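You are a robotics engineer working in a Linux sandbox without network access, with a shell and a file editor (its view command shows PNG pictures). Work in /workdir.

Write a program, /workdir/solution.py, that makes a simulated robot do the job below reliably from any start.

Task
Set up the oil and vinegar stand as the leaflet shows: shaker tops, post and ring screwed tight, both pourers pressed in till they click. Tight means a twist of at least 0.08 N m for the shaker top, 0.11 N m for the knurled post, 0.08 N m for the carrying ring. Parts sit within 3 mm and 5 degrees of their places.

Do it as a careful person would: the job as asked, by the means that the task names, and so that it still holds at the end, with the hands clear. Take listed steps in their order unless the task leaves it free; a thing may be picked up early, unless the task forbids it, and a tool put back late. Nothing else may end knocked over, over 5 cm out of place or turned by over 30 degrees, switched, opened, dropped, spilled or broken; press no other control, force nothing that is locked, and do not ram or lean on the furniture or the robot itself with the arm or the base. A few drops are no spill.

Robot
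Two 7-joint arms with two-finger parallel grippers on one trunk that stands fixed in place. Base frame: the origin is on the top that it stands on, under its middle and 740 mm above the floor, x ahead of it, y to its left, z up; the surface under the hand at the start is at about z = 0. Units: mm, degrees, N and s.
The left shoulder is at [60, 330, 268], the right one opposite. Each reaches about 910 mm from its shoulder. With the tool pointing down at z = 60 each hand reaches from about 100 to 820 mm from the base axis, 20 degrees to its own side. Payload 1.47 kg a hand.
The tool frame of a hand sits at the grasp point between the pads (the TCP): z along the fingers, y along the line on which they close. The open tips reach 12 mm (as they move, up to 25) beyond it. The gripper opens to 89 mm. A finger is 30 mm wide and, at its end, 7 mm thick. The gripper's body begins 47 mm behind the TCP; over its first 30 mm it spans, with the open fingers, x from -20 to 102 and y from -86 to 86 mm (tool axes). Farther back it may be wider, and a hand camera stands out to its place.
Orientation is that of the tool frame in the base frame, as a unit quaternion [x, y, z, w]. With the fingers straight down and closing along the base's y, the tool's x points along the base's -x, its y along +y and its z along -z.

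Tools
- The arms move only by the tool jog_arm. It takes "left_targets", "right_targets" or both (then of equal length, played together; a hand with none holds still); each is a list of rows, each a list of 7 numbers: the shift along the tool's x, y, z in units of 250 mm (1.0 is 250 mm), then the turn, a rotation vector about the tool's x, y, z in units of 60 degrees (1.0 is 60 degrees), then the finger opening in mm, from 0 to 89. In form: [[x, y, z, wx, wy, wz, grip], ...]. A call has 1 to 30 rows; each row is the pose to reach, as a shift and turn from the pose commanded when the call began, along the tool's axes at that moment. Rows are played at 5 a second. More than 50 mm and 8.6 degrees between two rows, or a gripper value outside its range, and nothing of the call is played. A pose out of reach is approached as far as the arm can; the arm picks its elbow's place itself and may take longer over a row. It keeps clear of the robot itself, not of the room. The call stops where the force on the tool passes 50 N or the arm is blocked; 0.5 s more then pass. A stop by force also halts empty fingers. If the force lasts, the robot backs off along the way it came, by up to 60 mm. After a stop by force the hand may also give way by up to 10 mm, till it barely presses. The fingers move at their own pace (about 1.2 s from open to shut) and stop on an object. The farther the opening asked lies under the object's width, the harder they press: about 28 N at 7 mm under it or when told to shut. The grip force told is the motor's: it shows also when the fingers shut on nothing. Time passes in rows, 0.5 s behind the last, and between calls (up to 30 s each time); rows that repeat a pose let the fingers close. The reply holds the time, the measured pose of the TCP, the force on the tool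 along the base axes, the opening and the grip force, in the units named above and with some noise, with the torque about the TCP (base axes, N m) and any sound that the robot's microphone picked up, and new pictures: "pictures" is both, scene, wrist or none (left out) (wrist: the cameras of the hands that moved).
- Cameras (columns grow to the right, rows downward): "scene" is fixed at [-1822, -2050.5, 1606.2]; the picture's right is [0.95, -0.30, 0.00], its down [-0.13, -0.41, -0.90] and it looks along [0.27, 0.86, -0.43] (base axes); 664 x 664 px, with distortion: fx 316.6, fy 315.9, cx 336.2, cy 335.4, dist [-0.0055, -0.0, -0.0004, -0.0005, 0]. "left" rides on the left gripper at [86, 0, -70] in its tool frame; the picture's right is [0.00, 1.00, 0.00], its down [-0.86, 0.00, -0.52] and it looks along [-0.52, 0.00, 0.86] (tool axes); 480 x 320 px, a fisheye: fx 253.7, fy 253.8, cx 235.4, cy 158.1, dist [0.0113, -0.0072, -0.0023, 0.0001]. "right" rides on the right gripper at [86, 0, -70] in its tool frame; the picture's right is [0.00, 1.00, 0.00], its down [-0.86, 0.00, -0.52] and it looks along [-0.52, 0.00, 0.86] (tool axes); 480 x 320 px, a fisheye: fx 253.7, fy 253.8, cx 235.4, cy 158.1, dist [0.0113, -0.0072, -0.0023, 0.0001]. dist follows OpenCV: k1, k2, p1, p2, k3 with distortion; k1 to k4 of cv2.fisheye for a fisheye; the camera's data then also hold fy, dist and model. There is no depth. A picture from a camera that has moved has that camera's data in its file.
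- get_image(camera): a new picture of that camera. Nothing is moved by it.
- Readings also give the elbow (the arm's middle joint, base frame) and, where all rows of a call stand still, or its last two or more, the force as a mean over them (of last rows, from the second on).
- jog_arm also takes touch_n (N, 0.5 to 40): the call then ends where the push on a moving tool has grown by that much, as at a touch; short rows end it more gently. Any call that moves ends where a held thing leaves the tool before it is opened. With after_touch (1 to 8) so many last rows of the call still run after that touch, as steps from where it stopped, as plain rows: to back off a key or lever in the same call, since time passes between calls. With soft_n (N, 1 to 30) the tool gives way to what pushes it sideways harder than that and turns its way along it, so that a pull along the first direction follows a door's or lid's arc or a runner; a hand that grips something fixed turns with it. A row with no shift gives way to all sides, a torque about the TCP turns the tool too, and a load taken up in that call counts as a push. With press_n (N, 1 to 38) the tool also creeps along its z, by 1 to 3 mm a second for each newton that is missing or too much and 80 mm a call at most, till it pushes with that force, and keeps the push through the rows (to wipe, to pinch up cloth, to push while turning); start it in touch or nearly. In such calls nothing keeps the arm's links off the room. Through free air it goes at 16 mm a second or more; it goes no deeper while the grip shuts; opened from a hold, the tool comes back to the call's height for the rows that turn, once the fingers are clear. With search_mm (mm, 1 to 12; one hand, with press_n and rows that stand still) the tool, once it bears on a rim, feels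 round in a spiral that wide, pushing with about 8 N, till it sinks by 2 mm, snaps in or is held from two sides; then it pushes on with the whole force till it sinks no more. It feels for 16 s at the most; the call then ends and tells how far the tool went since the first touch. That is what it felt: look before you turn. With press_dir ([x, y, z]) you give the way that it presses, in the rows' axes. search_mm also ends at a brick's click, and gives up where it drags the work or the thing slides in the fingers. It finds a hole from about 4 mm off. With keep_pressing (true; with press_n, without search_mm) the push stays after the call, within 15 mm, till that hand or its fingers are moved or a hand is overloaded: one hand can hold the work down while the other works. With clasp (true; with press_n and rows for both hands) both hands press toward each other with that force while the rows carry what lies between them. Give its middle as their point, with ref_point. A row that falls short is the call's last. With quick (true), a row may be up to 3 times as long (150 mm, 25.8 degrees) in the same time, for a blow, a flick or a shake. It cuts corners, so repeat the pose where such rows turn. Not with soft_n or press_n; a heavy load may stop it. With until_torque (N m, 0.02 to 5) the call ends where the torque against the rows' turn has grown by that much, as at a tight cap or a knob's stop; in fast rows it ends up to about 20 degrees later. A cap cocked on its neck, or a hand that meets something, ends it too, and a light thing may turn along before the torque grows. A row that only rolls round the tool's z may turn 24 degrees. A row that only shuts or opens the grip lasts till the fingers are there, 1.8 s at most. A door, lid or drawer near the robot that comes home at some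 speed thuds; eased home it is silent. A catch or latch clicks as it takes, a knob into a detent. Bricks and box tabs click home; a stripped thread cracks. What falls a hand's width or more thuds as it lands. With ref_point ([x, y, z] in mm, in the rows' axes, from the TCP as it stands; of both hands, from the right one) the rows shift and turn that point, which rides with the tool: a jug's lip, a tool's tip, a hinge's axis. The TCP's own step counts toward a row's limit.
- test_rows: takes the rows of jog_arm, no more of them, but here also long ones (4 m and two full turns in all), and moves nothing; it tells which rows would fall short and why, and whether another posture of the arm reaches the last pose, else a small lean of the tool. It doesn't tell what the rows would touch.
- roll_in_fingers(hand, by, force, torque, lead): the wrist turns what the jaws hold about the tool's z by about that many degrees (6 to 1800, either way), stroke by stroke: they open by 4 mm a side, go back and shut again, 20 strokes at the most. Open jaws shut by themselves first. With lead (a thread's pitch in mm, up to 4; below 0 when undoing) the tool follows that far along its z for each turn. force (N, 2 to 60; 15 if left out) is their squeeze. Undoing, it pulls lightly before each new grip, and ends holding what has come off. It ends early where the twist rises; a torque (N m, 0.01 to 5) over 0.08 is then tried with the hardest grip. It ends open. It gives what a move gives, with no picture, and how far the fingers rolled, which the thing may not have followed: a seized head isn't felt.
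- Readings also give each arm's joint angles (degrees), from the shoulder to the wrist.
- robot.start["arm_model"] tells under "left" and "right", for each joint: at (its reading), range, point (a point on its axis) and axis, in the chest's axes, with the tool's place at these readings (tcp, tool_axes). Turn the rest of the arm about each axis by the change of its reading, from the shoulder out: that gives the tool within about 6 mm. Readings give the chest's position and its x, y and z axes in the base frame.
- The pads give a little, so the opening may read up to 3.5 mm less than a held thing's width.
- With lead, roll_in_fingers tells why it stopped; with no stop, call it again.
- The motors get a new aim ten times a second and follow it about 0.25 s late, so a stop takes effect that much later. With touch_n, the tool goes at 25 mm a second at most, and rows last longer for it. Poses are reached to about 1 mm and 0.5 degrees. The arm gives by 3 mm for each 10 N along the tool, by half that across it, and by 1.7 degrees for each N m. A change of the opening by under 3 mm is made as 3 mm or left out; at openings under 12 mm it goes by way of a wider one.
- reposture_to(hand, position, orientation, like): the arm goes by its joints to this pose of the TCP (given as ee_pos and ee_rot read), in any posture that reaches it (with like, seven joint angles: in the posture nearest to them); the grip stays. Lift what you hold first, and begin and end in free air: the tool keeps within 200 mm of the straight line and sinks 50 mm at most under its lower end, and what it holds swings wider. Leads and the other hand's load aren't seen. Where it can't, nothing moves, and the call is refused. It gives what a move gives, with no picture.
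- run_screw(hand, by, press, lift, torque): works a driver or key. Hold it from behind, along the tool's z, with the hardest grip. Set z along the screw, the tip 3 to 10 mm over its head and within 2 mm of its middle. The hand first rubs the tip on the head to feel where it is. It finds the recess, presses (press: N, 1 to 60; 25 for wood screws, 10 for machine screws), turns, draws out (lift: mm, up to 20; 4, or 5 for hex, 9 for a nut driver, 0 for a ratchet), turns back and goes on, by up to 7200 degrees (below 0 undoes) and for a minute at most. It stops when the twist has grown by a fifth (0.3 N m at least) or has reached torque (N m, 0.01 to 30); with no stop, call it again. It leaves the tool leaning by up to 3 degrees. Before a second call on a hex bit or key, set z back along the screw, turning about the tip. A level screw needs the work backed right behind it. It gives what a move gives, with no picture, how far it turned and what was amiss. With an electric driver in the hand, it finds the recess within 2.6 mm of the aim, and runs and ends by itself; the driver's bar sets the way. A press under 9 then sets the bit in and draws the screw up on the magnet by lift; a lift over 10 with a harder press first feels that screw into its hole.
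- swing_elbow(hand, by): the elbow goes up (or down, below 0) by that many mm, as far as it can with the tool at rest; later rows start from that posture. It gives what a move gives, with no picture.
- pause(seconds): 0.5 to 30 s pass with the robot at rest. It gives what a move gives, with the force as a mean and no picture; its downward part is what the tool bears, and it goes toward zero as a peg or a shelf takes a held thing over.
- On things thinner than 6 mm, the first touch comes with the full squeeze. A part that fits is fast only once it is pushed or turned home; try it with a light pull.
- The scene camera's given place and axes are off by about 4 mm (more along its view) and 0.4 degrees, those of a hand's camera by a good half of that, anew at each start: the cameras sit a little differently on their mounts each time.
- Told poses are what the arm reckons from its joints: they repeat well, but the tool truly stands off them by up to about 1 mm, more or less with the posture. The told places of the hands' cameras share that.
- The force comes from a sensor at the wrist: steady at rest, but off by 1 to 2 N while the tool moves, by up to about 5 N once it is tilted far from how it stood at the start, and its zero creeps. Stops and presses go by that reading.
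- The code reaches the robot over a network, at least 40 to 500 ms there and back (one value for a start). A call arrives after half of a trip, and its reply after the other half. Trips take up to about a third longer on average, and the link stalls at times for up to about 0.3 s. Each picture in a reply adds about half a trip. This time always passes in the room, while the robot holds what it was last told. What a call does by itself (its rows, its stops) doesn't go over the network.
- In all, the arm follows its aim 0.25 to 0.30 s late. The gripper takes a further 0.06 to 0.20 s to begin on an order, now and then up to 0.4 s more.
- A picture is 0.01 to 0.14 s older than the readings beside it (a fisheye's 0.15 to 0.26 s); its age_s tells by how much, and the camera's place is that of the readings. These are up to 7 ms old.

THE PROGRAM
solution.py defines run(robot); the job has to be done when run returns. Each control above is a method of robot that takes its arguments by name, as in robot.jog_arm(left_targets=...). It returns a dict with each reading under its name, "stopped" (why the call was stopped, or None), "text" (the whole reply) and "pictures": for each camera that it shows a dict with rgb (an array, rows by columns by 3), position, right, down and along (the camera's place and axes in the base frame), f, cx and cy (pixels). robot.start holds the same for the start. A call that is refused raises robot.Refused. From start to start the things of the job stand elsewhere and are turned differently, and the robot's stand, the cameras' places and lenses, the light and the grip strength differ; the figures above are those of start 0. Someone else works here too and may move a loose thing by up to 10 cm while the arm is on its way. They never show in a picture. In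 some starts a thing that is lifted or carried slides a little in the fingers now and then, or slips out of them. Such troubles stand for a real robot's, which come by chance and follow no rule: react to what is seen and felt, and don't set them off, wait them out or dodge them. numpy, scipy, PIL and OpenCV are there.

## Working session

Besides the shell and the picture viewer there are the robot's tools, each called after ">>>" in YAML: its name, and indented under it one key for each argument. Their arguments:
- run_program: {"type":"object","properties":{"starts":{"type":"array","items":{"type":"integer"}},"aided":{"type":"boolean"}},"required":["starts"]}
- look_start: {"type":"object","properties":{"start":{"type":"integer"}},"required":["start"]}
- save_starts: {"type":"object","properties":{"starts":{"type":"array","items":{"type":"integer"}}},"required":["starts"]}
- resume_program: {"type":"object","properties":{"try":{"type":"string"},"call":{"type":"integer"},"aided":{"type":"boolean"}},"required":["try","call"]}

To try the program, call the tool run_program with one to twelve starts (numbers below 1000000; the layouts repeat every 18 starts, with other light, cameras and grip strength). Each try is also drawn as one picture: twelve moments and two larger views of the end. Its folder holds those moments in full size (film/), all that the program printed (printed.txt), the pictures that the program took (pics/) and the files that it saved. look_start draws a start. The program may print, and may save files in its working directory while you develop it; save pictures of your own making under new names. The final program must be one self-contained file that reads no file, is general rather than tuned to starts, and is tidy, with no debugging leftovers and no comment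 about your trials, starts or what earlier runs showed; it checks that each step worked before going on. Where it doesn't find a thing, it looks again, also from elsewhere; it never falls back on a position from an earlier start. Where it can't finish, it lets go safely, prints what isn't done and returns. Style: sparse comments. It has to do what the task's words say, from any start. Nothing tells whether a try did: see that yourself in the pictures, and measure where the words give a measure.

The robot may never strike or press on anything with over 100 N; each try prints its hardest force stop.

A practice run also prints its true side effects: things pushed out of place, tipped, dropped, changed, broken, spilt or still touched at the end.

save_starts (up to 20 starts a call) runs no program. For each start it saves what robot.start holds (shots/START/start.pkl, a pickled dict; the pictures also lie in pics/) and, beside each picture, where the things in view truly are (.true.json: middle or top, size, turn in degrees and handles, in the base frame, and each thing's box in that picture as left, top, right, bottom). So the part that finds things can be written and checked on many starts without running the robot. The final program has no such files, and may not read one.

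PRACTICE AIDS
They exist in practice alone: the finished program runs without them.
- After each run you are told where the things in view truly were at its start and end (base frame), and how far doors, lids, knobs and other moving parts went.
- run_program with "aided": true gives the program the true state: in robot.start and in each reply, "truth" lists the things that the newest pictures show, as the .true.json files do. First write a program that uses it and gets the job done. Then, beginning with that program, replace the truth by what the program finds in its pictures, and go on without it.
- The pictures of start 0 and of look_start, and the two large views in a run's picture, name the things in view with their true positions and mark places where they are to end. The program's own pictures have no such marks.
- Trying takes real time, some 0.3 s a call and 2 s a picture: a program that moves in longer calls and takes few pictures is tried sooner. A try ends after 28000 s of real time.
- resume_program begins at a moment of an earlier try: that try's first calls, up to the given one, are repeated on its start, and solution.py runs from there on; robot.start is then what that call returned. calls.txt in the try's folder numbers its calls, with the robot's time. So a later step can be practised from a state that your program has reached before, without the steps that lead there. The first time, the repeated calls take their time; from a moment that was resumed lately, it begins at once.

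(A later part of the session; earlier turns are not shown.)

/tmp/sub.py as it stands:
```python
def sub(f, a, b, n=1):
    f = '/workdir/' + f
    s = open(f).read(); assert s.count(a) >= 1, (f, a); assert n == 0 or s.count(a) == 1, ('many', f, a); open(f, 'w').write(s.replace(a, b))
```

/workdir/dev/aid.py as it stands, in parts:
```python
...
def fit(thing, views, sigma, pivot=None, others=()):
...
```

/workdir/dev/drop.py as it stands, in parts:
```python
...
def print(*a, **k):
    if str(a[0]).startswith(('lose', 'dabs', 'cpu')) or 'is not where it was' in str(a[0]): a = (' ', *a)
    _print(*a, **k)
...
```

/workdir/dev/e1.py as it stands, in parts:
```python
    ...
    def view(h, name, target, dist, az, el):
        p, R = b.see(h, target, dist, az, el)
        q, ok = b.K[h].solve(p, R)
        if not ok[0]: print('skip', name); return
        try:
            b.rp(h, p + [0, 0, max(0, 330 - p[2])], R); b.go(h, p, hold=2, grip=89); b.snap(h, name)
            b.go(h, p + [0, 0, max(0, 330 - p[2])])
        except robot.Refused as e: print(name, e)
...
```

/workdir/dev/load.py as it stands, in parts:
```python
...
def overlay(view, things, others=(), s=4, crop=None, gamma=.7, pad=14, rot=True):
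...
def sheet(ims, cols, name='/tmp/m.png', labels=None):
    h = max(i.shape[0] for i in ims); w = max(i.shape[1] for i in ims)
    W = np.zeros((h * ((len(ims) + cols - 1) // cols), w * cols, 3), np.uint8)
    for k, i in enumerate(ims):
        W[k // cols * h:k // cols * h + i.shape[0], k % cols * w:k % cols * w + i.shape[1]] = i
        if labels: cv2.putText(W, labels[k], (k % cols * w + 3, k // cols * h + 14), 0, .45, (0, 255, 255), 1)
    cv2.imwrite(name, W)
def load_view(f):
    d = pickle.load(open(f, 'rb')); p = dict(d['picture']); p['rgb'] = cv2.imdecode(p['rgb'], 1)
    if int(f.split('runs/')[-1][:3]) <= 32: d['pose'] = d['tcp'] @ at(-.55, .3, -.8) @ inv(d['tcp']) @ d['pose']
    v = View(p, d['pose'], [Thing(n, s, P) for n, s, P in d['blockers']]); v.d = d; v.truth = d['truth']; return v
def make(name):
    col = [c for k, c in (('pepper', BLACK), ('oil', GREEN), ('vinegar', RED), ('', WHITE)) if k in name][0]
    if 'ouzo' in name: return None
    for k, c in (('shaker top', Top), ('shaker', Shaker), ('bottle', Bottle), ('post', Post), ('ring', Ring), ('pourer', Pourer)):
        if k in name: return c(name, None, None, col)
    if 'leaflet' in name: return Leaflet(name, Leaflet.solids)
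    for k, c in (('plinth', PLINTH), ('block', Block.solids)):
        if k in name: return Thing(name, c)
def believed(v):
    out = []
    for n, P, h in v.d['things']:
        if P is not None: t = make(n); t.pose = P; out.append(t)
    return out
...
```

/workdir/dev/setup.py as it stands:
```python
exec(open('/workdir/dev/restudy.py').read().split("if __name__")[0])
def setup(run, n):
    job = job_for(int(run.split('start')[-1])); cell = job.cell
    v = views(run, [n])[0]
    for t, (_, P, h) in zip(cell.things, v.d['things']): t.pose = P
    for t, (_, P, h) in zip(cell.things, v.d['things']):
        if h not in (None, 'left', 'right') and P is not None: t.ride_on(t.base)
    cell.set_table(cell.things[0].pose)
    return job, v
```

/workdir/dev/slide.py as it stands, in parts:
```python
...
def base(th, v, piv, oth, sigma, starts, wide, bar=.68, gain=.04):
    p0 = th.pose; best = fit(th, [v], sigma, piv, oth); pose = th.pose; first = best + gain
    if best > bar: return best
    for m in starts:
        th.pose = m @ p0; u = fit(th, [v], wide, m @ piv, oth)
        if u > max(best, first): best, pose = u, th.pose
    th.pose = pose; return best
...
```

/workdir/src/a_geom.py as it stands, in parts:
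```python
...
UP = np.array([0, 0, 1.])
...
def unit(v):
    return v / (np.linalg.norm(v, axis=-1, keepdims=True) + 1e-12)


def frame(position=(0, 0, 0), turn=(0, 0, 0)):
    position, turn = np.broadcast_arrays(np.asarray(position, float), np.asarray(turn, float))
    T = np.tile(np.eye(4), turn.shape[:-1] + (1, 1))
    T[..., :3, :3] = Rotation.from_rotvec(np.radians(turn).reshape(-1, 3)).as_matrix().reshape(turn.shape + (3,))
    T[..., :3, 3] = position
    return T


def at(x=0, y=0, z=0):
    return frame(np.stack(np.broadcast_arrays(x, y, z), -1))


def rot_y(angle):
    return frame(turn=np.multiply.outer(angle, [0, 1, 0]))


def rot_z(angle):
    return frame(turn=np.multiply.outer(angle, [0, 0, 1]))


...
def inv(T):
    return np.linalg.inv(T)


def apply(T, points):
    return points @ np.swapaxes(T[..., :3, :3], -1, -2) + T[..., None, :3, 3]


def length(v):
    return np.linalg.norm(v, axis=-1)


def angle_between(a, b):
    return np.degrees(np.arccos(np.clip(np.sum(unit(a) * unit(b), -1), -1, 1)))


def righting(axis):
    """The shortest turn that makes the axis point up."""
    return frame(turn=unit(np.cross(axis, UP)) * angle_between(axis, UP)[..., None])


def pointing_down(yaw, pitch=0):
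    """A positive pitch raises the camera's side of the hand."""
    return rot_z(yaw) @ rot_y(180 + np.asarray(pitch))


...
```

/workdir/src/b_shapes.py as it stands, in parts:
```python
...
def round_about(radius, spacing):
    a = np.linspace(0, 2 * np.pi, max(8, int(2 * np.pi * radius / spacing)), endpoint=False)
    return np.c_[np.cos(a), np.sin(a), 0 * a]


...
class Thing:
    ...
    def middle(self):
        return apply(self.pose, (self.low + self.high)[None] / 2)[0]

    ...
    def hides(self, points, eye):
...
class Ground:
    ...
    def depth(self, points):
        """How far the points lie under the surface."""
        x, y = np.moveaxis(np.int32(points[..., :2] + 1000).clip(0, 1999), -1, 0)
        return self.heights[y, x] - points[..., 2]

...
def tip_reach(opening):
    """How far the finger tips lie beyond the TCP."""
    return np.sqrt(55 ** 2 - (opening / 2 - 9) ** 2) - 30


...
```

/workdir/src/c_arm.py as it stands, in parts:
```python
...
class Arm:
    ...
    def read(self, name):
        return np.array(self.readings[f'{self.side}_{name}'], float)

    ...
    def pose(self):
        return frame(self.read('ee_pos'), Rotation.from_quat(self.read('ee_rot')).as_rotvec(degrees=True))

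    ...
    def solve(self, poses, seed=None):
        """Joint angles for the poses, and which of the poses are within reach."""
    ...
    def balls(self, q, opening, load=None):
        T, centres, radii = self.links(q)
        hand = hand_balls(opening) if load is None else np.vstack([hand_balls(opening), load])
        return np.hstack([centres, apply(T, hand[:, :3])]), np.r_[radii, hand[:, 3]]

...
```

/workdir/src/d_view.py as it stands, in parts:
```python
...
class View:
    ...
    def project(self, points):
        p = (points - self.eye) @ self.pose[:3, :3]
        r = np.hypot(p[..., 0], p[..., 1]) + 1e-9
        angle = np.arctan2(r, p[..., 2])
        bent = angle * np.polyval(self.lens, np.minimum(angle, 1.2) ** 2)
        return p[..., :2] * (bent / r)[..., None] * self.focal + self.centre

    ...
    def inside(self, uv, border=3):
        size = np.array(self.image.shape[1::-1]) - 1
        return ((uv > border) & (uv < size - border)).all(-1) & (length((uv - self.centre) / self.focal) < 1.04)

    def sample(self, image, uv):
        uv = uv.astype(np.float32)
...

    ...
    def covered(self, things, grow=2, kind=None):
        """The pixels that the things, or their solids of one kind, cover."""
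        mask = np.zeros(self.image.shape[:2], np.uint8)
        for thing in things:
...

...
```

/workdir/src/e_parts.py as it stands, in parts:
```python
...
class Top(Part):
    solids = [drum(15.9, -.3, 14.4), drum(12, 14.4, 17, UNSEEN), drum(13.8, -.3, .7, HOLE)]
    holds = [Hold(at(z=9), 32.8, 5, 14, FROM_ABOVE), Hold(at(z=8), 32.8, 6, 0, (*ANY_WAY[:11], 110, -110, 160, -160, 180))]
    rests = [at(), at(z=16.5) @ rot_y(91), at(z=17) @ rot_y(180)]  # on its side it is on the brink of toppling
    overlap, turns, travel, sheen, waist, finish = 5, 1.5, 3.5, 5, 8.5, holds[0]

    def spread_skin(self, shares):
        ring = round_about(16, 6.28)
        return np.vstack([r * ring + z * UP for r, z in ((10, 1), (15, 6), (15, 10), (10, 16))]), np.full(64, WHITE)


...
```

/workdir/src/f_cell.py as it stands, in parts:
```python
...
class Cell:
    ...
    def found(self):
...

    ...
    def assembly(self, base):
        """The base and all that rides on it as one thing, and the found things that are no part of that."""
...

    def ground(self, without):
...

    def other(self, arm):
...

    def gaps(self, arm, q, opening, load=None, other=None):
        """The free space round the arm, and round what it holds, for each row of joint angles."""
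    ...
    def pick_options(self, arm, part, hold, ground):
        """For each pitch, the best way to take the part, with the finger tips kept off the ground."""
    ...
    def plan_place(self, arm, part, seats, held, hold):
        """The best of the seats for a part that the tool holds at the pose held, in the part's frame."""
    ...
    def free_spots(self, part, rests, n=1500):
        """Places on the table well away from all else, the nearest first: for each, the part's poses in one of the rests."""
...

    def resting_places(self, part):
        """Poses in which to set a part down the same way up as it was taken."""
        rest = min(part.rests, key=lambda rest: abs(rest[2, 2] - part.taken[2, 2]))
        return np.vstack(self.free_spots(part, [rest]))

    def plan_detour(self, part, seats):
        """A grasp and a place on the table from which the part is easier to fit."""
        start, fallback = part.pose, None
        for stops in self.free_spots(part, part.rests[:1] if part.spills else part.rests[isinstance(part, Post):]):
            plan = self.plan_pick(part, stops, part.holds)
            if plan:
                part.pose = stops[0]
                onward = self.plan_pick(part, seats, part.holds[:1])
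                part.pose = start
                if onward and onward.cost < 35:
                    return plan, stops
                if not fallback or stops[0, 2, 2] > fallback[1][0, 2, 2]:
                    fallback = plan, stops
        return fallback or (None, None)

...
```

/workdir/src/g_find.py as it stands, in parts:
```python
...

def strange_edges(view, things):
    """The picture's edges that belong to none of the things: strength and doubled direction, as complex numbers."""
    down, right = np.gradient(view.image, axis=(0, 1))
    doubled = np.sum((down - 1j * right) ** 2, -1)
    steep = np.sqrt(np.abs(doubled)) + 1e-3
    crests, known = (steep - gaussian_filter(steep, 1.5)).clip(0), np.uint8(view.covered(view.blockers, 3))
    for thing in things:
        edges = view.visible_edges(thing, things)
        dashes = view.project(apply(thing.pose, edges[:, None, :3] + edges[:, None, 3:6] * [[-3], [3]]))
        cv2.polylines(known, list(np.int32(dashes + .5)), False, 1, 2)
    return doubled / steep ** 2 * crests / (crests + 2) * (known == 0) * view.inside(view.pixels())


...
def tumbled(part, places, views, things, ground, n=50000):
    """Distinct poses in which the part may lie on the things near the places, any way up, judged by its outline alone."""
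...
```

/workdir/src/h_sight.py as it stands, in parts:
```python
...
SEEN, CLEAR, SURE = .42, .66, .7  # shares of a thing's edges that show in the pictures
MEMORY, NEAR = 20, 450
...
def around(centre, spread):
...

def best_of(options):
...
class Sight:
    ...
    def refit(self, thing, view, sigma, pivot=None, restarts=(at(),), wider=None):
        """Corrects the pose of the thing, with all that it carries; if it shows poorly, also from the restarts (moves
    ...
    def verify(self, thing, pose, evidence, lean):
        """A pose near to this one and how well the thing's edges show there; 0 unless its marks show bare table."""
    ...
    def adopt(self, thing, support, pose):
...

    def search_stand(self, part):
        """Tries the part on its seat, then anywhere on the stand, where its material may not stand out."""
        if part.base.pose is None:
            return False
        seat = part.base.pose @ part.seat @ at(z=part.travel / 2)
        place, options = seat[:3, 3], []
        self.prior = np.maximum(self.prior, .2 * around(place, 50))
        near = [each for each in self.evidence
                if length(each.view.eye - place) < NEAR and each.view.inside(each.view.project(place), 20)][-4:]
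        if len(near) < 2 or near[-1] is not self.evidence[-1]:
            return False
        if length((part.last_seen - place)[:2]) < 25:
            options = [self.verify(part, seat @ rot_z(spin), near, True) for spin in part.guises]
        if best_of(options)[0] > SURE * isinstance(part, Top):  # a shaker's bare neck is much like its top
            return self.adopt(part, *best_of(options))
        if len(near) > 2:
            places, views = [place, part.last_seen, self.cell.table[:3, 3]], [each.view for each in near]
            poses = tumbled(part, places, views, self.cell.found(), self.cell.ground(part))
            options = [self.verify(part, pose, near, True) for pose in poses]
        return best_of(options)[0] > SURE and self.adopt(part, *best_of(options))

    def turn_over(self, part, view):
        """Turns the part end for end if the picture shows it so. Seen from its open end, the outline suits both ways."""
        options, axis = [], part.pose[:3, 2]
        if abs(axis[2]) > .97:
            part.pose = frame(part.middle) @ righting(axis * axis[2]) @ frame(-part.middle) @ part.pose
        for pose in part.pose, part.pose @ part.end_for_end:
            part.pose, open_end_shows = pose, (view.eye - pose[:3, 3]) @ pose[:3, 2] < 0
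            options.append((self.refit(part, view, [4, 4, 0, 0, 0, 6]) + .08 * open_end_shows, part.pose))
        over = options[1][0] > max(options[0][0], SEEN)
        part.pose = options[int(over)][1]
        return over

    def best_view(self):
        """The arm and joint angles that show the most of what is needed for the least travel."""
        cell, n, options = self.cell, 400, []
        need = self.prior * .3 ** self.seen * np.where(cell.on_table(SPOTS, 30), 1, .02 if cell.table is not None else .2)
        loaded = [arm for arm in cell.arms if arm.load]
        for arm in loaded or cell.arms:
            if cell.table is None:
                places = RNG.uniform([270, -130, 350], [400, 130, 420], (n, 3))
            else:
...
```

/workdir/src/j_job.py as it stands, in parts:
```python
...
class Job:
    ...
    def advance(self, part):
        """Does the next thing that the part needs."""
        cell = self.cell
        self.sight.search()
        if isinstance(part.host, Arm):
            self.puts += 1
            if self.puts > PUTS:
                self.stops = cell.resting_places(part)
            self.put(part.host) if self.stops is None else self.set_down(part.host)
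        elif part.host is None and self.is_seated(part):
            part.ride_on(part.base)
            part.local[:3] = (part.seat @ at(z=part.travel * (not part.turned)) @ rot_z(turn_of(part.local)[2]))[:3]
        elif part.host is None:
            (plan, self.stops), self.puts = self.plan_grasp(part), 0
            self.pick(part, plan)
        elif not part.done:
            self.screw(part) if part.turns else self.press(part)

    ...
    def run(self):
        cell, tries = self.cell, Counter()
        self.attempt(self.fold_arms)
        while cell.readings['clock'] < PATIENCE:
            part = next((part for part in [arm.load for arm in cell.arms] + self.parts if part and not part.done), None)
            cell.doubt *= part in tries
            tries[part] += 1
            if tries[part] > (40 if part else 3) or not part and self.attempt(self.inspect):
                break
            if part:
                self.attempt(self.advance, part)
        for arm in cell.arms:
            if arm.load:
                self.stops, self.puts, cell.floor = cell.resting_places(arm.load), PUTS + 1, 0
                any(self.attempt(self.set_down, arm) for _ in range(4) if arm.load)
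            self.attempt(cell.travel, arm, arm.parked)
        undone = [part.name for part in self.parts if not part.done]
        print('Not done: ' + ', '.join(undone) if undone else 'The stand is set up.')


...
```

```bash
cd /workdir && awk '/^VIEW 30 /,/^VIEW 42 /' runs/067_start7/log.txt | grep -v "cal \| rep " | sed -E 's/q \[[^]]*\]//; s/Tz.{5}//' | cut -c1-150 | grep -v "fit plinth\|fit pourer\|fit oil\|fit leaf" | head -40; echo; awk '/^VIEW 49 /,0' runs/067_start9/log.txt | grep  "VIEW\|fit shaker top\|dab\|lose" | sed -E 's/moved \[[^]]*\]//' | cut -c1-130 | head -60
```

```text
VIEW 30 look right cpu 24
refound carrying ring 2 0.78 [421.6 -17.3   6.7] 98.0 truth [424.0, -20.0, 7.0] -82.0 98 err [-2.4  2.7 -0.3]
  334 l jog1  [418.5 267.1 486.6]  w 82.8 F [ 0.1 -0.3  0.5]   {'head pan, tilt': [-10.6, 65.8]}
VIEW 31 look left cpu 26
    fit carrying ring 0.67 moved [ 4.8 -4.4  0. ] [  0.    0.  -10.8] truth [424.0, -20.0, 7.0] -82.0 98 err [-0.3  2.7 -0.3]
  348 l jog3  [428.8 -27.3  70.1]  w 82.8 F [-1.4 -0.1  1.1] 4  {'head pan, tilt': [-10.6, 65.8]}
  350 l jog10 {'touch_n': 7} [423.5 -16.6  25.9]  w 82.8 F [-1.4 -0.1  0.9] 5  {'head pan, tilt': [-10.6, 65.8]}
  352 l jog1  [425.  -17.7  30.1]  w 8.4 F [-0.9  0.3  6.1] 7 row 1 (left hand): the held thing left the tool; the commanded pose is now  {'head pan, 
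  353 l jog1  [425.3 -17.3  30.2]  w 7.8 F [-0.7  1.9 12.7] 0  {'head pan, tilt': [-10.6, 65.8]}
  lose carrying ring in pick [423.7 -17.3   6.7] truth [424.0, -20.0, 7.0] -82.0 98 err [-0.3  2.7 -0.3]
  the carrying ring is not where it was
  357 l jog1  [425.2 -17.3  30.8]  w 19.2 F [-1.5 -0.2  1.5] 5  {'head pan, tilt': [-10.6, 65.8]}
  358 l jog2  [426.8 -25.9  63.3]  w 19.2 F [-1.7  0.1  0.9] 6  {'head pan, tilt': [-10.6, 65.8]}
  360 l jog1  [427.2 -26.5  82.9]  w 19.2 F [-1.5 -0.3  1.1] 6  {'head pan, tilt': [-10.6, 65.8]}
  362 l jog1  [427.3 -26.4  82.7]  w 88.7 F [-1.4 -0.1  0.8] 5  {'head pan, tilt': [-10.6, 65.8]}
VIEW 32 look left cpu 27
VIEW 33 look left cpu 27
refound carrying ring 2 0.88 [419.5 -30.8   6.7] 98.0 truth [419.0, -31.0, 7.0] -104.0 98 err [ 0.5  0.2 -0.3]
  372 r jog1  [ 338.8 -563.4  486.9]  w 66.3 F [-0.1  0.1  0. ]   {'head pan, tilt': [-10.6, 65.8]}
VIEW 34 look right cpu 28
    fit block 0.9 moved [-1.2  1.5  0. ] [0.  0.  0.3] truth [430.0, -204.0, 10.0] -54.0 0 err [-0.6  1.4  0. ]
    fit carrying ring 0.94 moved [-0.8 -0.9  0. ] [-0.   0.  -1.5] truth [419.0, -31.0, 7.0] -104.0 98 err [-0.2 -0.  -0.3]
  384 r jog1  [416.2 -30.6  70.6]  w 66.3 F [0. 0. 0.]   {'head pan, tilt': [-10.6, 65.8]}
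  386 r jog9 {'touch_n': 7} [417.  -30.6  37. ]  w 66.3 F [0.2 0.1 0. ] 1 row 9 (right hand): the force on the tool changed by as much as was asked;  
  lose carrying ring in pick [418.8 -31.    6.7] truth [419.0, -31.0, 7.0] -104.0 98 err [-0.2 -0.  -0.3]
  the carrying ring is not where it was
  391 r jog2  [416.  -29.9  77.2]  w 66.3 F [0.  0.  0.2]   {'head pan, tilt': [-10.6, 65.8]}
  392 r jog1  [416.  -30.   97.1]  w 66.3 F [-0.2  0.3 -0.2]   {'head pan, tilt': [-10.6, 65.8]}
  394 r jog1  [416.4 -30.2  97. ]  w 88.3 F [-0.2  0.2  0. ]   {'head pan, tilt': [-10.6, 65.8]}
VIEW 35 look right cpu 29
VIEW 36 look right cpu 30
refound carrying ring 2 0.75 [417.2 -27.4   6.7] 98.0 truth [419.0, -31.0, 7.0] -104.0 98 err [-1.8  3.6 -0.3]
  403 l jog1  [418.5 266.  486.8]  w 67.9 F [ 0.2 -0.1  0.5]   {'head pan, tilt': [-10.6, 65.8]}
VIEW 37 look left cpu 31
    fit carrying ring 0.48 moved [ 1.8 -1.3  0. ] [-0.  -0.  -4.4] truth [419.0, -31.0, 7.0] -104.0 98 err [-0.6  4.3 -0.3]
    fit carrying ring 0.97 moved [  2.1 -18.7   0. ] [  0.   -0.  -31.9] truth [419.0, -31.0, 7.0] -104.0 98 err [-0.3  0.1 -0.3]
  414 l jog1  [422.3 -42.7  84.2]  w 67.9 F [-1.5 -0.1  1.1] 5  {'head pan, tilt': [-10.6, 65.8]}
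VIEW 38 look left cpu 32
    fit block 0.92 moved [-0.3 -0.3  0. ] [ 0.   0.  -0.3] truth [430.0, -204.0, 10.0] -54.0 0 err [-1.   1.1  0. ]
    fit carrying ring 0.86 moved [ 0.5 -0.1  0. ] [ 0.  -0.  -0.1] truth [419.0, -31.0, 7.0] -104.0 98 err [ 0.2  0.1 -0.3]

VIEW 49 look right cpu 96
VIEW 50 look left cpu 99
    fit shaker top 0.7  [0.  0.  0.2] truth [333.0, -168.0, 29.0] 23.0 180 err [ 0.2 -0.9 -1.8]
    fit shaker top 0.68  [-0.  -0.  -0.4] truth [333.0, -168.0, 29.0] 23.0 180 err [-1.  -0.3 -1.5]
VIEW 51 look right cpu 107
    fit shaker top 0.58  [0.  0.  0.8] truth [333.0, -168.0, 29.0] 23.0 180 err [-2.1  0.5 -1.5]
    fit shaker top 0.63  [  0.   -0.  -29.4] truth [333.0, -168.0, 29.0] 23.0 180 err [-1.7  1.6 -1.5]
    fit shaker top 0.57  [ 0. -0.  0.] truth [333.0, -168.0, 29.0] 23.0 180 err [ 6.3 -2.6 -1.8]
    fit shaker top 0.61  [-0.  -0.   0.2] truth [333.0, -168.0, 29.0] 23.0 180 err [ 6.2 -3.2 -1.8]
    fit shaker top 0.66  [-0. -0. -0.] truth [333.0, -168.0, 29.0] 23.0 180 err [-1.6  1.1 -1.5]
VIEW 52 look right cpu 108
    fit shaker top 0.6  [-2.4 -3.  -0. ] truth [205.0, -41.0, 40.0] 25.0 162 err [-0.8  0.2 -2.2]
    fit shaker top 0.56  [-3.2 -3.9  0. ] truth [205.0, -41.0, 40.0] 25.0 162 err [-2.   0.6 -5.2]
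    fit shaker top 0.52  [-2.9 -3.6  0. ] truth [205.0, -41.0, 40.0] 25.0 162 err [-2.6  1.2 -6.9]
    fit shaker top 0.58  [-3.2 -4.   0. ] truth [205.0, -41.0, 40.0] 25.0 162 err [-2.4  0.8 -6.1]
    fit shaker top 0.61  [-3.  -3.7 -0. ] truth [205.0, -41.0, 40.0] 25.0 162 err [-1.4  0.7 -4.4]
    fit shaker top 0.61  [-3.8 -4.7 -0. ] truth [205.0, -41.0, 40.0] 25.0 162 err [-1.4  0.4 -4.1]
    fit shaker top 0.58  [-1.4 -1.7  0.1] truth [205.0, -41.0, 40.0] 25.0 162 err [ -4.4   2.2 -10.5]
  dab shaker top h 1.0 fit 1.0
VIEW 53 look right cpu 141
    fit shaker top 0.65  [ 0.  -0.  -0.1] truth [208.0, -41.0, 9.0] 24.0 180 err [-0.5  0.9 -0.4]
    fit shaker top 0.61  [ 0.  -0.   5.1] truth [208.0, -41.0, 9.0] 24.0 180 err [-0.5  0.9 -0.4]
    fit shaker top 0.52  [ 0.  -0.  -0.1] truth [208.0, -41.0, 9.0] 24.0 180 err [-0.3  0.7 -0.7]
    fit shaker top 0.54  [ 0.  -0.  -0.3] truth [208.0, -41.0, 9.0] 24.0 180 err [ 0.2  0.7 -0.7]
    fit shaker top 0.63  [ 0. -0.  0.] truth [208.0, -41.0, 9.0] 24.0 180 err [-0.6  0.9 -0.4]
    fit shaker top 0.58  [ 0. -0.  0.] truth [208.0, -41.0, 9.0] 24.0 180 err [-0.6  0.8 -0.4]
VIEW 54 look right cpu 142
    fit shaker top 0.71  [ 0.8  1.9 -0. ] truth [203.0, 54.0, 38.0] 101.0 180 err [-1.  -0.   0.1]
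  dab shaker top h 0.1 fit 0.1
VIEW 55 look right cpu 173
    fit shaker top 0.68  [ 0.  -0.   0.1] truth [203.0, 54.0, 9.0] 101.0 180 err [-0.8  0.3 -0.3]
    fit shaker top 0.72  [ 0.   0.  -0.2] truth [203.0, 54.0, 9.0] 101.0 180 err [-1.8  0.1 -0.6]
    fit shaker top 0.66  [ 0. -0. -0.] truth [203.0, 54.0, 9.0] 101.0 180 err [-0.7  0.6 -0.3]
VIEW 56 look right cpu 173
    fit shaker top 0.67  [1.2 1.1 0. ] truth [230.0, 77.0, 39.0] 90.0 180 err [-0.5  0.4 -0.1]
  dab shaker top h 0.2 fit 0.2
VIEW 57 look right cpu 201
    fit shaker top 0.76  [ 0. -0. -0.] truth [230.0, 78.0, 9.0] 90.0 180 err [-0.1 -0.6 -0.4]
    fit shaker top 0.59  [ 0.  -0.   0.2] truth [230.0, 78.0, 9.0] 90.0 180 err [-0.6  0.3 -0.7]
    fit shaker top 0.66  [ 0.  -0.  -3.3] truth [230.0, 78.0, 9.0] 90.0 180 err [-0.6  0.4 -0.7]
    fit shaker top 0.72  [-0. -0. -0.] truth [230.0, 78.0, 9.0] 90.0 180 err [-0.2 -0.6 -0.4]
VIEW 58 look right cpu 202
    fit shaker top 0.86  [-0.6  1.3  0. ] truth [274.0, 142.0, 38.0] 118.0 180 err [ 0.6 -0.3  1. ]
  dab shaker top h 0.3 fit 0.3
VIEW 59 look left cpu 224
    fit shaker top 0.72  [-0.  -0.  -0.1] truth [274.0, 142.0, 9.0] 118.0 180 err [ 0.5 -0.6 -0.3]
    fit shaker top 0.53  [-0.  -0.  -0.1] truth [274.0, 142.0, 9.0] 118.0 180 err [ 0.3 -0.7 -0.6]
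    fit shaker top 0.59  [-0. -0.  5.] truth [274.0, 142.0, 9.0] 118.0 180 err [-0.9 -1.2 -0.6]
    fit shaker top 0.72  [-0. -0. -0.] truth [274.0, 142.0, 9.0] 118.0 180 err [ 0.5 -0.6 -0.3]
VIEW 60 look left cpu 224
    fit shaker top 0.66  [1.3 0.4 0. ] truth [297.0, 166.0, 38.0] 79.0 180 err [-0.1 -0.3  0.4]
  dab shaker top h 0.6 fit 0.6
VIEW 61 look right cpu 246
    fit shaker top 0.75  [0.  0.  0.1] truth [299.0, 166.0, 9.0] 80.0 180 err [-0.2  0.7 -0.4]
    fit shaker top 0.61  [-0.   0.   0.6] truth [299.0, 166.0, 9.0] 80.0 180 err [ 1.9  0.9 -0.7]
    fit shaker top 0.55  [-0.   0.   2.7] truth [299.0, 166.0, 9.0] 80.0 180 err [-0.2  0.3 -0.7]
    fit shaker top 0.74  [ 0.  0. -0.] truth [299.0, 166.0, 9.0] 80.0 180 err [-0.2  0.7 -0.4]
VIEW 62 look right cpu 246
    fit shaker top 0.7  [ 0.2 -1.8 -0.1] truth [276.0, 136.0, 39.0] 130.0 180 err [-0.6  0.1  0.2]
  dab shaker top h 0.4 fit 0.4
```

```bash
cd /workdir && export OMP_NUM_THREADS=1 && cat > /tmp/pl.py <<'E'
exec(open('/workdir/dev/setup.py').read())
job, v = setup('067_start9', 57); cell = job.cell
part = [p for p in job.parts if isinstance(p, Top) and p.host is None and p.pose[2,2] < 0][0]; print(part.middle)
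g = cell.ground(part)
for arm in cell.arms:
    for p in cell.pick_options(arm, part, part.holds[1], g):
        H = inv(part.pose) @ p.pose
        cs = [cell.plan_place(arm, part, s, H, p.hold).cost for s in cell.free_spots(part, part.rests[1:2])[:6]]
        print(arm.side, round(p.cost), 'pitch', round(angle_between(p.pose[:3, 2], -UP)), 'cam up', p.pose[2, 0].round(2), 'mid in tool', apply(inv(p.pose), part.middle[None]), np.round(cs))
arm = cell.arms[0]; tip = tip_reach(32.8)
for slide in (10, 11, 12):
    P = part.pose @ at(z=8) @ pointing_down(part.rolls, -110) @ at(x=slide, z=6 - tip)
    q, ok = arm.solve(P); c, r = arm.balls(q[ok], 58); d = c[..., 2] - r * np.where(r > 15, 1.12, 1)
    print(slide, P[0, 2, :], ok.sum(), d[0].round(), cell.gaps(arm, q[ok], 58).round())
E
python /tmp/pl.py
```

```text
[229.09  77.97   8.65]
left 9 pitch 20 cam up -0.34 mid in tool [[ 0.12  0.   22.31]] [inf inf inf inf inf inf]
left 8 pitch 20 cam up 0.34 mid in tool [[-0.12 -0.   22.31]] [inf inf inf inf inf inf]
left 7 pitch 0 cam up -0.0 mid in tool [[ 0.   -0.   18.85]] [inf inf inf inf inf inf]
left 11 pitch 20 cam up -0.34 mid in tool [[ 5.12  0.   20.49]] [inf inf inf inf inf inf]
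left 8 pitch 0 cam up -0.0 mid in tool [[ 5.   -0.   18.85]] [inf inf inf inf inf inf]
left 10 pitch 20 cam up 0.34 mid in tool [[-5.12  0.   20.49]] [inf inf inf inf inf inf]
left 8 pitch 0 cam up -0.0 mid in tool [[-5.   -0.   18.85]] [inf inf inf inf inf inf]
left 12 pitch 20 cam up -0.34 mid in tool [[10.12  0.   18.83]] [inf inf inf inf inf inf]
left 10 pitch 0 cam up -0.0 mid in tool [[10.   -0.   18.85]] [inf inf inf inf inf inf]
left 12 pitch 20 cam up 0.34 mid in tool [[-10.12  -0.    18.83]] [inf inf inf inf inf inf]
left 10 pitch 0 cam up -0.0 mid in tool [[-10.    -0.    18.85]] [inf inf inf inf inf inf]
right 9 pitch 20 cam up -0.34 mid in tool [[ 0.12 -0.   22.31]] [inf inf inf inf inf inf]
right 8 pitch 20 cam up 0.34 mid in tool [[-0.12  0.   22.31]] [inf inf inf inf inf inf]
right 6 pitch 0 cam up -0.0 mid in tool [[ 0.    0.   18.85]] [inf inf inf inf inf inf]
right 10 pitch 20 cam up -0.34 mid in tool [[ 5.12  0.   20.49]] [inf inf inf inf inf inf]
right 8 pitch 0 cam up -0.0 mid in tool [[ 5.   -0.   18.85]] [inf inf inf inf inf inf]
right 10 pitch 20 cam up 0.34 mid in tool [[-5.12  0.   20.49]] [inf inf inf inf inf inf]
right 8 pitch 0 cam up -0.0 mid in tool [[-5.    0.   18.85]] [inf inf inf inf inf inf]
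right 12 pitch 20 cam up -0.34 mid in tool [[10.12  0.   18.83]] [inf inf inf inf inf inf]
right 9 pitch 0 cam up -0.0 mid in tool [[10.   -0.   18.85]] [inf inf inf inf inf inf]
right 11 pitch 20 cam up 0.34 mid in tool [[-10.12   0.    18.83]] [inf inf inf inf inf inf]
right 9 pitch 0 cam up -0.0 mid in tool [[-10.     0.    18.85]] [inf inf inf inf inf inf]
10 [ 0.94  0.   -0.34 24.72] 12 [118. 184. 243. 299. 358. 416. 362. 400. 293.  86. 378. 418.   4.  15.  26.   8.  13.  18.  25.  30.  35.  22.  25.  21.  27.   4.  15.  26.   8.  13.  18.  25.  30.  35.  22.  25.  21.  27.  21.
  -3. 108.  97.  24.  48.  60.] [ -3.  -3.  -3. -14. -57.  -3.  -3. -31. -30. -15.  -3. -36.]
11 [ 0.94  0.   -0.34 25.66] 12 [119. 185. 244. 300. 358. 417. 363. 401. 293.  87. 379. 419.   5.  16.  27.   9.  14.  19.  26.  31.  36.  23.  25.  22.  27.   5.  16.  27.   9.  14.  19.  26.  31.  36.  23.  25.  22.  27.  22.
  -2. 109.  98.  25.  49.  61.] [ -2.  -2.  -2. -14. -57.  -2.  -2. -30. -30. -14.  -2. -35.]
12 [ 0.94  0.   -0.34 26.6 ] 12 [120. 186. 244. 301. 359. 418. 364. 402. 293.  88. 380. 420.   6.  17.  28.  10.  15.  20.  27.  32.  37.  24.  26.  23.  28.   6.  17.  28.  10.  15.  20.  27.  32.  37.  24.  26.  23.  28.  23.
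  -1. 110.  99.  26.  50.  62.] [ -1.  -1.  -1. -14. -57.  -1.  -1. -30. -29. -14.  -1. -35.]
```

```bash
cd /workdir && export OMP_NUM_THREADS=1 && sed -i 's/Hold(at(z=8), 32.8, 6, 0, (\*ANY_WAY\[:11\], 110, -110,/Hold(at(z=8), 32.8, 4.5, 0, (*ANY_WAY[:11], 114, -114,/' src/e_parts.py && python /tmp/pl.py | grep "pitch 6"; cat > /tmp/tops.py <<'E'
exec(open('/workdir/dev/load.py').read())
out = []
for d in sorted(glob.glob('/workdir/runs/0[3-6]*')):
    if int(os.path.basename(d)[:3]) < 33 or not os.path.exists(d + '/log.txt'): continue
    for f in sorted(glob.glob(d + '/v???.pkl')):
        x = pickle.load(open(f, 'rb')); eye = x['pose'][:3, 3]
        for t in x['truth']:
            if 'shaker top' in t['name'] and length(t['centre'] - eye) < 330 and length(t['centre'] - x['tcp'][:3, 3]) > 45:
                out.append((f, x['why'], t['centre'], t['tilt'], length(t['centre'] - eye), angle_between(eye - t['centre'], UP)))
pickle.dump(out, open('/tmp/tops.pkl', 'wb'))
print(Counter((o[4] < 200, 0 if o[3] < 10 else 180 if o[3] > 170 else 90) for o in out))
E
python /tmp/tops.py; cat > /tmp/tv.py <<'E'
exec(open('/workdir/dev/load.py').read())
out = pickle.load(open('/tmp/tops.pkl', 'rb')); ims = []; lab = []; rng = np.random.default_rng(1)
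for test in (lambda o: o[3] < 10 and o[4] < 200 and o[2][2] < 20), (lambda o: o[3] < 10 and o[4] > 240), (lambda o: o[3] > 170 and o[4] < 200), (lambda o: o[3] > 120 and o[4] > 200):
    c = [o for o in out if test(o)]; k = 0
    for i in rng.permutation(len(c)):
        o = c[i]; v = load_view(o[0]); s = o[4] / 75; u = v.project(np.array(o[2], float))
        if not v.inside(u, 20) or v.covered(v.blockers)[int(u[1]), int(u[0])]: continue
        M = np.array([[s, 0, 75 - s * u[0]], [0, s, 75 - s * u[1]]]); ims.append(cv2.warpAffine(overlay(v, [], s=1, rot=False), M, (150, 150), flags=cv2.INTER_CUBIC)); lab.append('%d %.0f %.0f' % o[3:6]); k += 1
        if k == 10: break
sheet(ims, 10, labels=lab)
E
python /tmp/tv.py
```

```text
left 29 pitch 66 cam up 0.91 mid in tool [[-10.32  -0.    20.14]] [inf inf 11.  7.  7. inf]
Counter({(np.False_, 0): 5904, (np.True_, 0): 1474, (np.True_, 180): 104, (np.False_, 90): 63, (np.False_, 180): 44, (np.True_, 90): 17})
```

View /tmp/m.png

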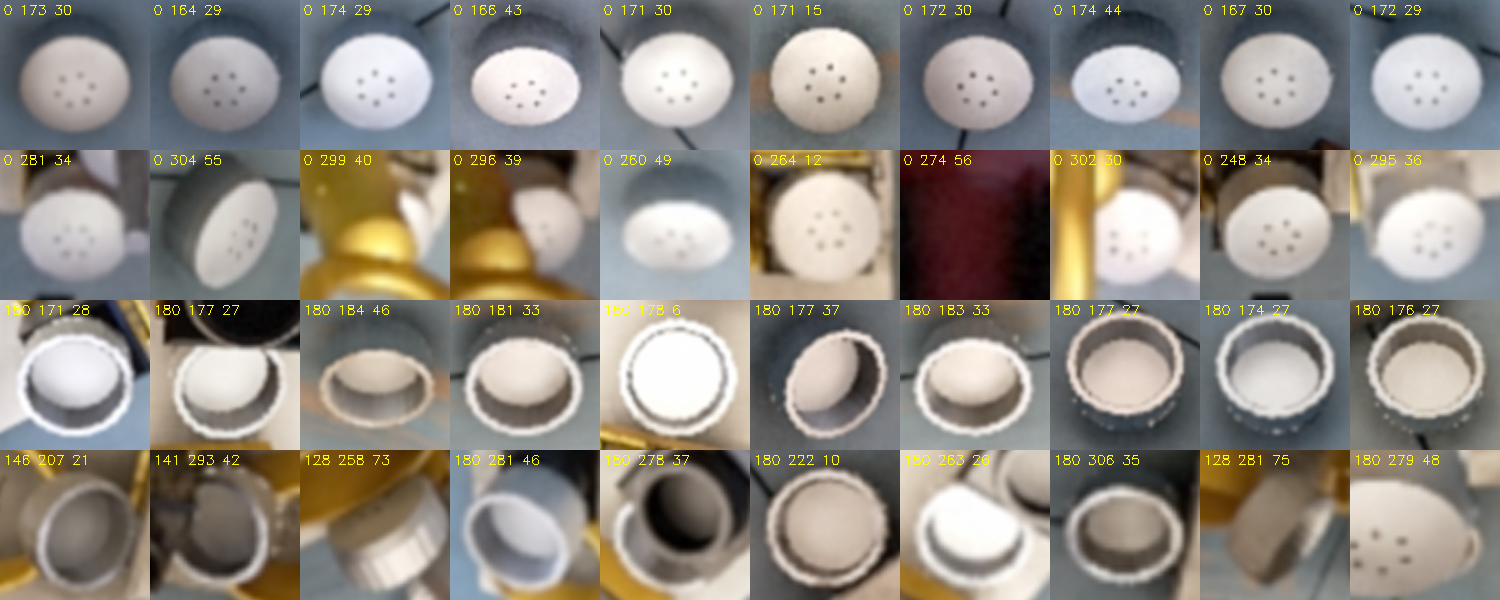

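```bash
cd /workdir && export OMP_NUM_THREADS=1 && cat > /tmp/ho.py <<'E'
exec(open('/workdir/dev/load.py').read())
def pierced(view, pose, R):
    centres = np.mgrid[-5:5.1:.5, -5:5.1:.5, 16:17].reshape(3, -1).T
    shades = view.sample(view.image, view.project(apply(pose, centres[:, None] + R * round_about(24, 6.28)))).mean(-1)
    w = np.abs(np.fft.rfft(shades)) / 24
    return (w[:, 6] - 2 * w[:, [3, 4, 5, 7, 8]].mean(1)).max()
out = pickle.load(open('/tmp/tops.pkl', 'rb')); rng = np.random.default_rng(1)
for name, test in (('up near', lambda o: o[3] < 10 and o[4] < 200 and o[2][2] < 20), ('up seat', lambda o: o[3] < 10 and o[4] < 180 and o[2][2] > 70 and int(o[0][-7:-4]) < 22), ('down near', lambda o: o[3] > 170 and o[4] < 200), ('down far', lambda o: o[3] > 120 and o[4] > 200)):
    c = [o for o in out if test(o)]; r = []
    for i in rng.permutation(len(c))[:130]:
        o = c[i]; v = load_view(o[0]); C = np.array(o[2], float); u = v.project(C + 8 * UP)
        if not v.inside(u, 20) or v.covered(v.blockers)[int(u[1]), int(u[0])]: continue
        P = frame(C + rng.normal(0, 1, 3), rng.normal(0, 5, 3)) @ at(z=-8.5)
        r.append([pierced(v, P, R) for R in (4.6, 5, 5.4)])
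    print(name, len(r)); print(np.percentile(r, [0, 2, 10, 50, 90, 98, 100], axis=0).T)
E
python /tmp/ho.py
```

```text
up near 110
[[ 0.51  1.75  3.97  6.15  9.67 11.61 11.86]
 [ 0.64  2.36  4.49  7.01 11.46 13.19 15.69]
 [ 0.53  2.1   3.85  6.38  9.71 11.66 13.08]]
up seat 125
[[ 2.86  3.26  4.35  6.81 10.12 13.32 19.4 ]
 [ 3.53  3.81  5.22  8.28 11.72 18.07 24.76]
 [ 3.29  3.77  4.85  7.53 10.03 13.32 19.72]]
down near 104
[[-0.53 -0.42 -0.23  0.    0.09  0.27  0.39]
 [-0.9  -0.71 -0.35 -0.02  0.1   0.3   0.33]
 [-1.37 -0.92 -0.46 -0.05  0.11  0.25  0.78]]
down far 82
[[-0.96 -0.64 -0.36 -0.    0.4   1.3   1.9 ]
 [-0.88 -0.77 -0.44 -0.02  0.25  1.29  2.23]
 [-1.03 -0.94 -0.6  -0.03  0.33  1.77  2.55]]
```

```bash
cd /workdir && export OMP_NUM_THREADS=1 && cat > /tmp/ho2.py <<'E'
exec(open('/workdir/dev/load.py').read())
out = pickle.load(open('/tmp/tops.pkl', 'rb')); rng = np.random.default_rng(1); t = make('shaker top')
for name, test in (('mid', lambda o: 10 < o[3] < 170 and o[4] < 215), ('down', lambda o: o[3] > 170 and o[4] < 200 and o[1] != 'x')):
    c = [o for o in out if test(o)]
    for i in rng.permutation(len(c))[:22 if name == 'mid' else 14]:
        o = c[i]; v = load_view(o[0]); C = np.array(o[2], float); u = v.project(C + 8 * UP)
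        if not v.inside(u, 20) or v.covered(v.blockers)[int(u[1]), int(u[0])]: continue
        others = [x for x in believed(v) if length(x.middle - C) > 20 or 'top' not in x.name]; g = 20 * (C[2] > 25)
        def f(P): t.pose = P; return fit(t, [v], [4, 4, 0, 0, 0, 6], others=others)
        tilt = o[3] if name == 'mid' else 91; z = C[2] if name == 'mid' else g + 16.5
        a = max(f(at(C[0], C[1], z) @ rot_z(y) @ rot_y(tilt) @ at(z=-8.5)) for y in range(0, 360, 20))
        b = f(at(C[0], C[1], g) @ Top.rests[2])
        print(name, o[0][14:-4], o[3], C[2], 'tilted %.2f flat %.2f' % (a, b))
E
python /tmp/ho2.py
```

```text
mid 062_start1/v020 136 15.0 tilted 0.85 flat 0.53
mid 062_start4/v023 143 47.0 tilted 0.74 flat 0.57
mid 062_start5/v045 135 36.0 tilted 0.82 flat 0.46
mid 062_start4/v027 128 46.0 tilted 0.84 flat 0.59
mid 062_start1/v052 131 45.0 tilted 0.88 flat nan
mid 062_start4/v059 64 59.0 tilted 0.69 flat 0.43
mid 067_start6/v024 157 12.0 tilted 0.81 flat 0.31
mid 062_start4/v026 128 46.0 tilted 0.74 flat 0.39
mid 062_start4/v058 128 46.0 tilted 0.87 flat nan
mid 062_start1/v021 136 15.0 tilted 0.74 flat 0.47
mid 062_start4/v022 146 47.0 tilted 0.70 flat 0.48
mid 062_start4/v020 146 47.0 tilted 0.93 flat 0.50
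mid 062_start1/v022 136 15.0 tilted 0.75 flat 0.51
mid 062_start1/v036 90 17.0 tilted 0.78 flat 0.41
mid 062_start1/v040 141 46.0 tilted 0.68 flat 0.58
mid 062_start1/v065 131 45.0 tilted 0.65 flat 0.43
mid 038_start4/v021 90 17.0 tilted 0.70 flat 0.35
mid 062_start1/v066 131 45.0 tilted 0.78 flat 0.36
mid 062_start4/v025 128 46.0 tilted 0.78 flat 0.32
mid 062_start4/v058 64 59.0 tilted 0.70 flat 0.38
mid 062_start4/v024 143 47.0 tilted 0.65 flat 0.41
mid 062_start1/v049 131 45.0 tilted 0.86 flat 0.45
down 067_start9/v041 180 29.0 tilted 0.61 flat 0.77
down 062_start2/v035 180 9.0 tilted 0.55 flat 0.73
down 067_start9/v051 180 29.0 tilted 0.65 flat 0.63
down 062_start0/v041 180 9.0 tilted 0.69 flat 0.81
down 067_start9/v065 180 9.0 tilted 0.60 flat 0.75
down 062_start3/v029 180 9.0 tilted 0.57 flat 0.85
down 067_start6/v038 180 86.0 tilted nan flat nan
down 062_start3/v039 180 9.0 tilted 0.67 flat 0.61
down 038_start4/v013 180 9.0 tilted 0.59 flat 0.75
down 062_start0/v034 180 9.0 tilted 0.68 flat 0.72
down 062_start3/v025 180 9.0 tilted 0.70 flat 0.84
down 067_start9/v050 180 29.0 tilted 0.64 flat 0.82
down 062_start2/v053 180 9.0 tilted 0.61 flat 0.51
down 067_start6/v033 175 85.0 tilted nan flat nan
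```

```bash
cd /workdir && export OMP_NUM_THREADS=1 && python - <<'E'
exec(open('/tmp/sub.py').read())
s = open('src/h_sight.py').read()
a, b = s.index('    def search_stand('), s.index('    def best_view(')
s = s[:a] + '''    def search_stand(self, part):
        """Tries the part on its seat, then anywhere on the stand, where its material may not stand out."""
        if part.base.pose is None:
            return False
        seat = part.base.pose @ part.seat @ at(z=part.travel / 2)
        place, options = seat[:3, 3], []
        self.prior = np.maximum(self.prior, .2 * around(place, 50))
        near = [each for each in self.evidence
                if length(each.view.eye - place) < NEAR and each.view.inside(each.view.project(place), 20)][-4:]
        if len(near) < 2 or near[-1] is not self.evidence[-1]:
            return False
        options = [self.verify(part, seat @ rot_z(spin), near, True) for spin in part.guises]
        if best_of(options)[0] < SURE and len(near) > 2:
            part.hunches = [best_of(options)[1], *part.hunches]
            places, views = [place, part.last_seen, self.cell.table[:3, 3]], [each.view for each in near]
            poses = tumbled(part, places, views, self.cell.found(), self.cell.ground(part))
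            options += [self.verify(part, pose, near, True) for pose in poses]
        return best_of(options)[0] >= SURE and self.adopt(part, *best_of(options))

    def turn_over(self, top, view):
        """Corrects how a shaker top lies, and tells if that changes much. Its outline suits many poses,
        but mostly it lies flat, and its holes tell one end from the other."""
        axis, sigma = top.pose[:3, 2], [4, 4, 0, 0, 0, 6]
        support, tilted, foot = self.refit(top, view, sigma), top.pose, top.middle * (1 - UP)
        if abs(axis[2]) > .97:
            top.pose = frame(top.middle) @ righting(axis * axis[2]) @ frame(-top.middle) @ tilted
        else:
            top.pose = frame(foot + self.cell.ground(top).depth(foot) * UP) @ top.rests[-1]
            if not self.refit(top, view, sigma) > max(top.sharpness, support - .08):
                top.pose = tilted
        facing = unit(view.eye - top.middle) @ top.pose[:3, 2]
        near_end = (top.pose if facing > 0 else top.pose @ top.end_for_end) @ at(z=16)
        others = [*view.blockers, *self.cell.assembly(top)[1]]
        hidden = any(thing.hides(apply(near_end, 5 * round_about(5, 4)), view.eye).any() for thing in others)
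        if abs(facing) > .5 and not hidden and shows_holes(view, near_end) != (facing > 0):
            top.pose = top.pose @ top.end_for_end
        return angle_between(axis, top.pose[:3, 2]) > 14

''' + s[b:]
s = s.replace("        place, options = seat[:3, 3], []\n", "        place = seat[:3, 3]\n")
open('src/h_sight.py', 'w').write(s)
sub('src/g_find.py', '''def strange_edges(''', '''def shows_holes(view, face):
    """Whether a shaker top's ring of six holes shows near the middle of this plane."""
    middles = np.mgrid[-5:5.1:.5, -5:5.1:.5, 0:1].reshape(3, -1).T
    shades = view.sample(view.image, view.project(apply(face, middles[:, None] + 5 * round_about(24, 6.28)))).mean(-1)
    waves = np.abs(np.fft.rfft(shades, norm='forward'))
    return np.max(waves[:, 6] - 2 * waves[:, [3, 4, 5, 7, 8]].mean(1)) > 1.5


def strange_edges(''')
s = open('src/f_cell.py').read()
a, b = s.index('    def resting_places('), s.index('    def plan_detour(')
s = s[:a] + '''    def resting_places(self, arm):
        """Poses in which to set the load down the same way up as it was taken, or at worst with the same slant."""
        part, taken = arm.load, arm.load.taken
        slanted = at(*-taken[:2, 3], 12 - apply(taken, part.skin)[:, 2].min()) @ taken
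        for rest in min(part.rests, key=lambda rest: abs(rest[2, 2] - taken[2, 2])), slanted:
            stops = np.vstack(self.free_spots(part, [rest]))
            if np.isfinite(self.plan_place(arm, part, stops, inv(arm.grasp), arm.hold).cost):
                break
        return stops

''' + s[b:]
open('src/f_cell.py', 'w').write(s)
sub('src/j_job.py', "cell.resting_places(part)", "cell.resting_places(part.host)")
sub('src/j_job.py', "cell.resting_places(arm.load)", "cell.resting_places(arm)")
E
grep -h "refound" runs/0[4-6]*/log.txt | python -c "
import sys,re
for l in sys.stdin:
    m=re.match(r'refound (\D+) (\d+) (\S+) \[(.*?)\] (\S+) truth \[(.*?)\] \S+ (\d+) err \[(.*?)\]',l)
    if m:
        z=float(m[6].split(',')[2]); e=max(abs(float(x)) for x in m[8].split())
        if e<6 and int(m[7])<8 and any(k in m[1] and abs(z-h)<6 for k,h in (('t shaker',49),('r shaker',49),('top',78),('post',92),('ring',181),('bottle',78),('pourer',152))): print(m[1],m[2],m[3],end='; ')
"
```

```text
carrying ring 2 0.83; carrying ring 2 0.93; carrying ring 2 0.84; carrying ring 2 0.91; carrying ring 2 0.7; shaker top 2 0.87; knurled post 2 0.89; 
```

```bash
cd /workdir && export OMP_NUM_THREADS=1 && cat > /tmp/se.py <<'E'
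exec(open('/workdir/dev/setup.py').read())
from collections import defaultdict
R = defaultdict(list)
for d in sorted(glob.glob('/workdir/runs/0[4-6]*')):
    if not os.path.exists(d + '/log.txt') or '062_start4' in d: continue
    V = [l.split() for l in open(d + '/log.txt') if l.startswith(('VIEW', 'refound'))]
    ends = [(int(a[1]), min(4, int([x for x in b if x.isdigit()][0]))) for a, b in zip(V, V[1:]) if a[0] == 'VIEW' and b[0] == 'refound']
    for n, k in ends[:1] + ends[-1:] * (len(ends) > 1):
        run = os.path.basename(d)
        try: job, v = setup(run, n)
        except Exception: continue
        vs = views(run, range(n - k + 1, n + 1)); sight = job.sight
        for part in job.parts[::-1]:
            if part.base.pose is None or (part.base.host is None and part.base is not job.plinth): continue
            seat = part.base.pose @ part.seat @ at(z=part.travel / 2); place = seat[:3, 3]; mid = apply(seat, (part.low + part.high)[None] / 2)[0]
            near = [w for w in vs if length(w.eye - place) < 450 and w.inside(w.project(place), 20)]
            if len(near) < 2: continue
            dist = min([length(t['centre'] - mid) for w in vs for t in w.truth if part.name in t['name']] + [99])
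            if 6 < dist < 30: continue
            if dist <= 6: part.host = part.local = None
            keep = part.host, part.local; part.host = None; best = 0
            for spin in part.guises:
                part.pose = seat @ rot_z(spin); turn = 300 / length(part.high - part.low)
                best = max(best, fit(part, near, [3, 3, 3, turn, turn, turn], others=[t for t in job.cell.found() if t is not part]))
            part.host, part.local = keep
            R[part.name, dist <= 6].append(best)
for k in sorted(R): print(k[0], k[1], len(R[k]), np.percentile(R[k], [0, 10, 50, 90, 100]))
E
python /tmp/se.py
```

```text
carrying ring False 6 [0.21 0.23 0.3  0.31 0.32]
carrying ring True 19 [0.55 0.68 0.8  0.88 0.93]
knurled post False 18 [0.08 0.12 0.18 0.24 0.26]
knurled post True 27 [0.69 0.75 0.82 0.9  0.95]
oil bottle False 31 [0.1  0.17 0.27 0.39 0.49]
oil bottle True 12 [0.59 0.62 0.68 0.8  0.81]
pepper shaker False 2 [0.22 0.24 0.3  0.36 0.38]
pepper shaker True 42 [0.46 0.5  0.63 0.78 0.86]
pourer False 12 [0.12 0.25 0.44 0.52 0.61]
pourer True 7 [0.74 0.77 0.81 0.86 0.9 ]
salt shaker False 1 [0.29 0.29 0.29 0.29 0.29]
salt shaker True 41 [0.35 0.44 0.5  0.81 0.91]
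shaker top False 21 [0.35 0.46 0.52 0.63 0.74]
shaker top True 66 [0.   0.67 0.8  0.89 0.96]
vinegar bottle False 35 [0.27 0.29 0.39 0.46 0.58]
vinegar bottle True 7 [0.74 0.75 0.79 0.84 0.88]
```

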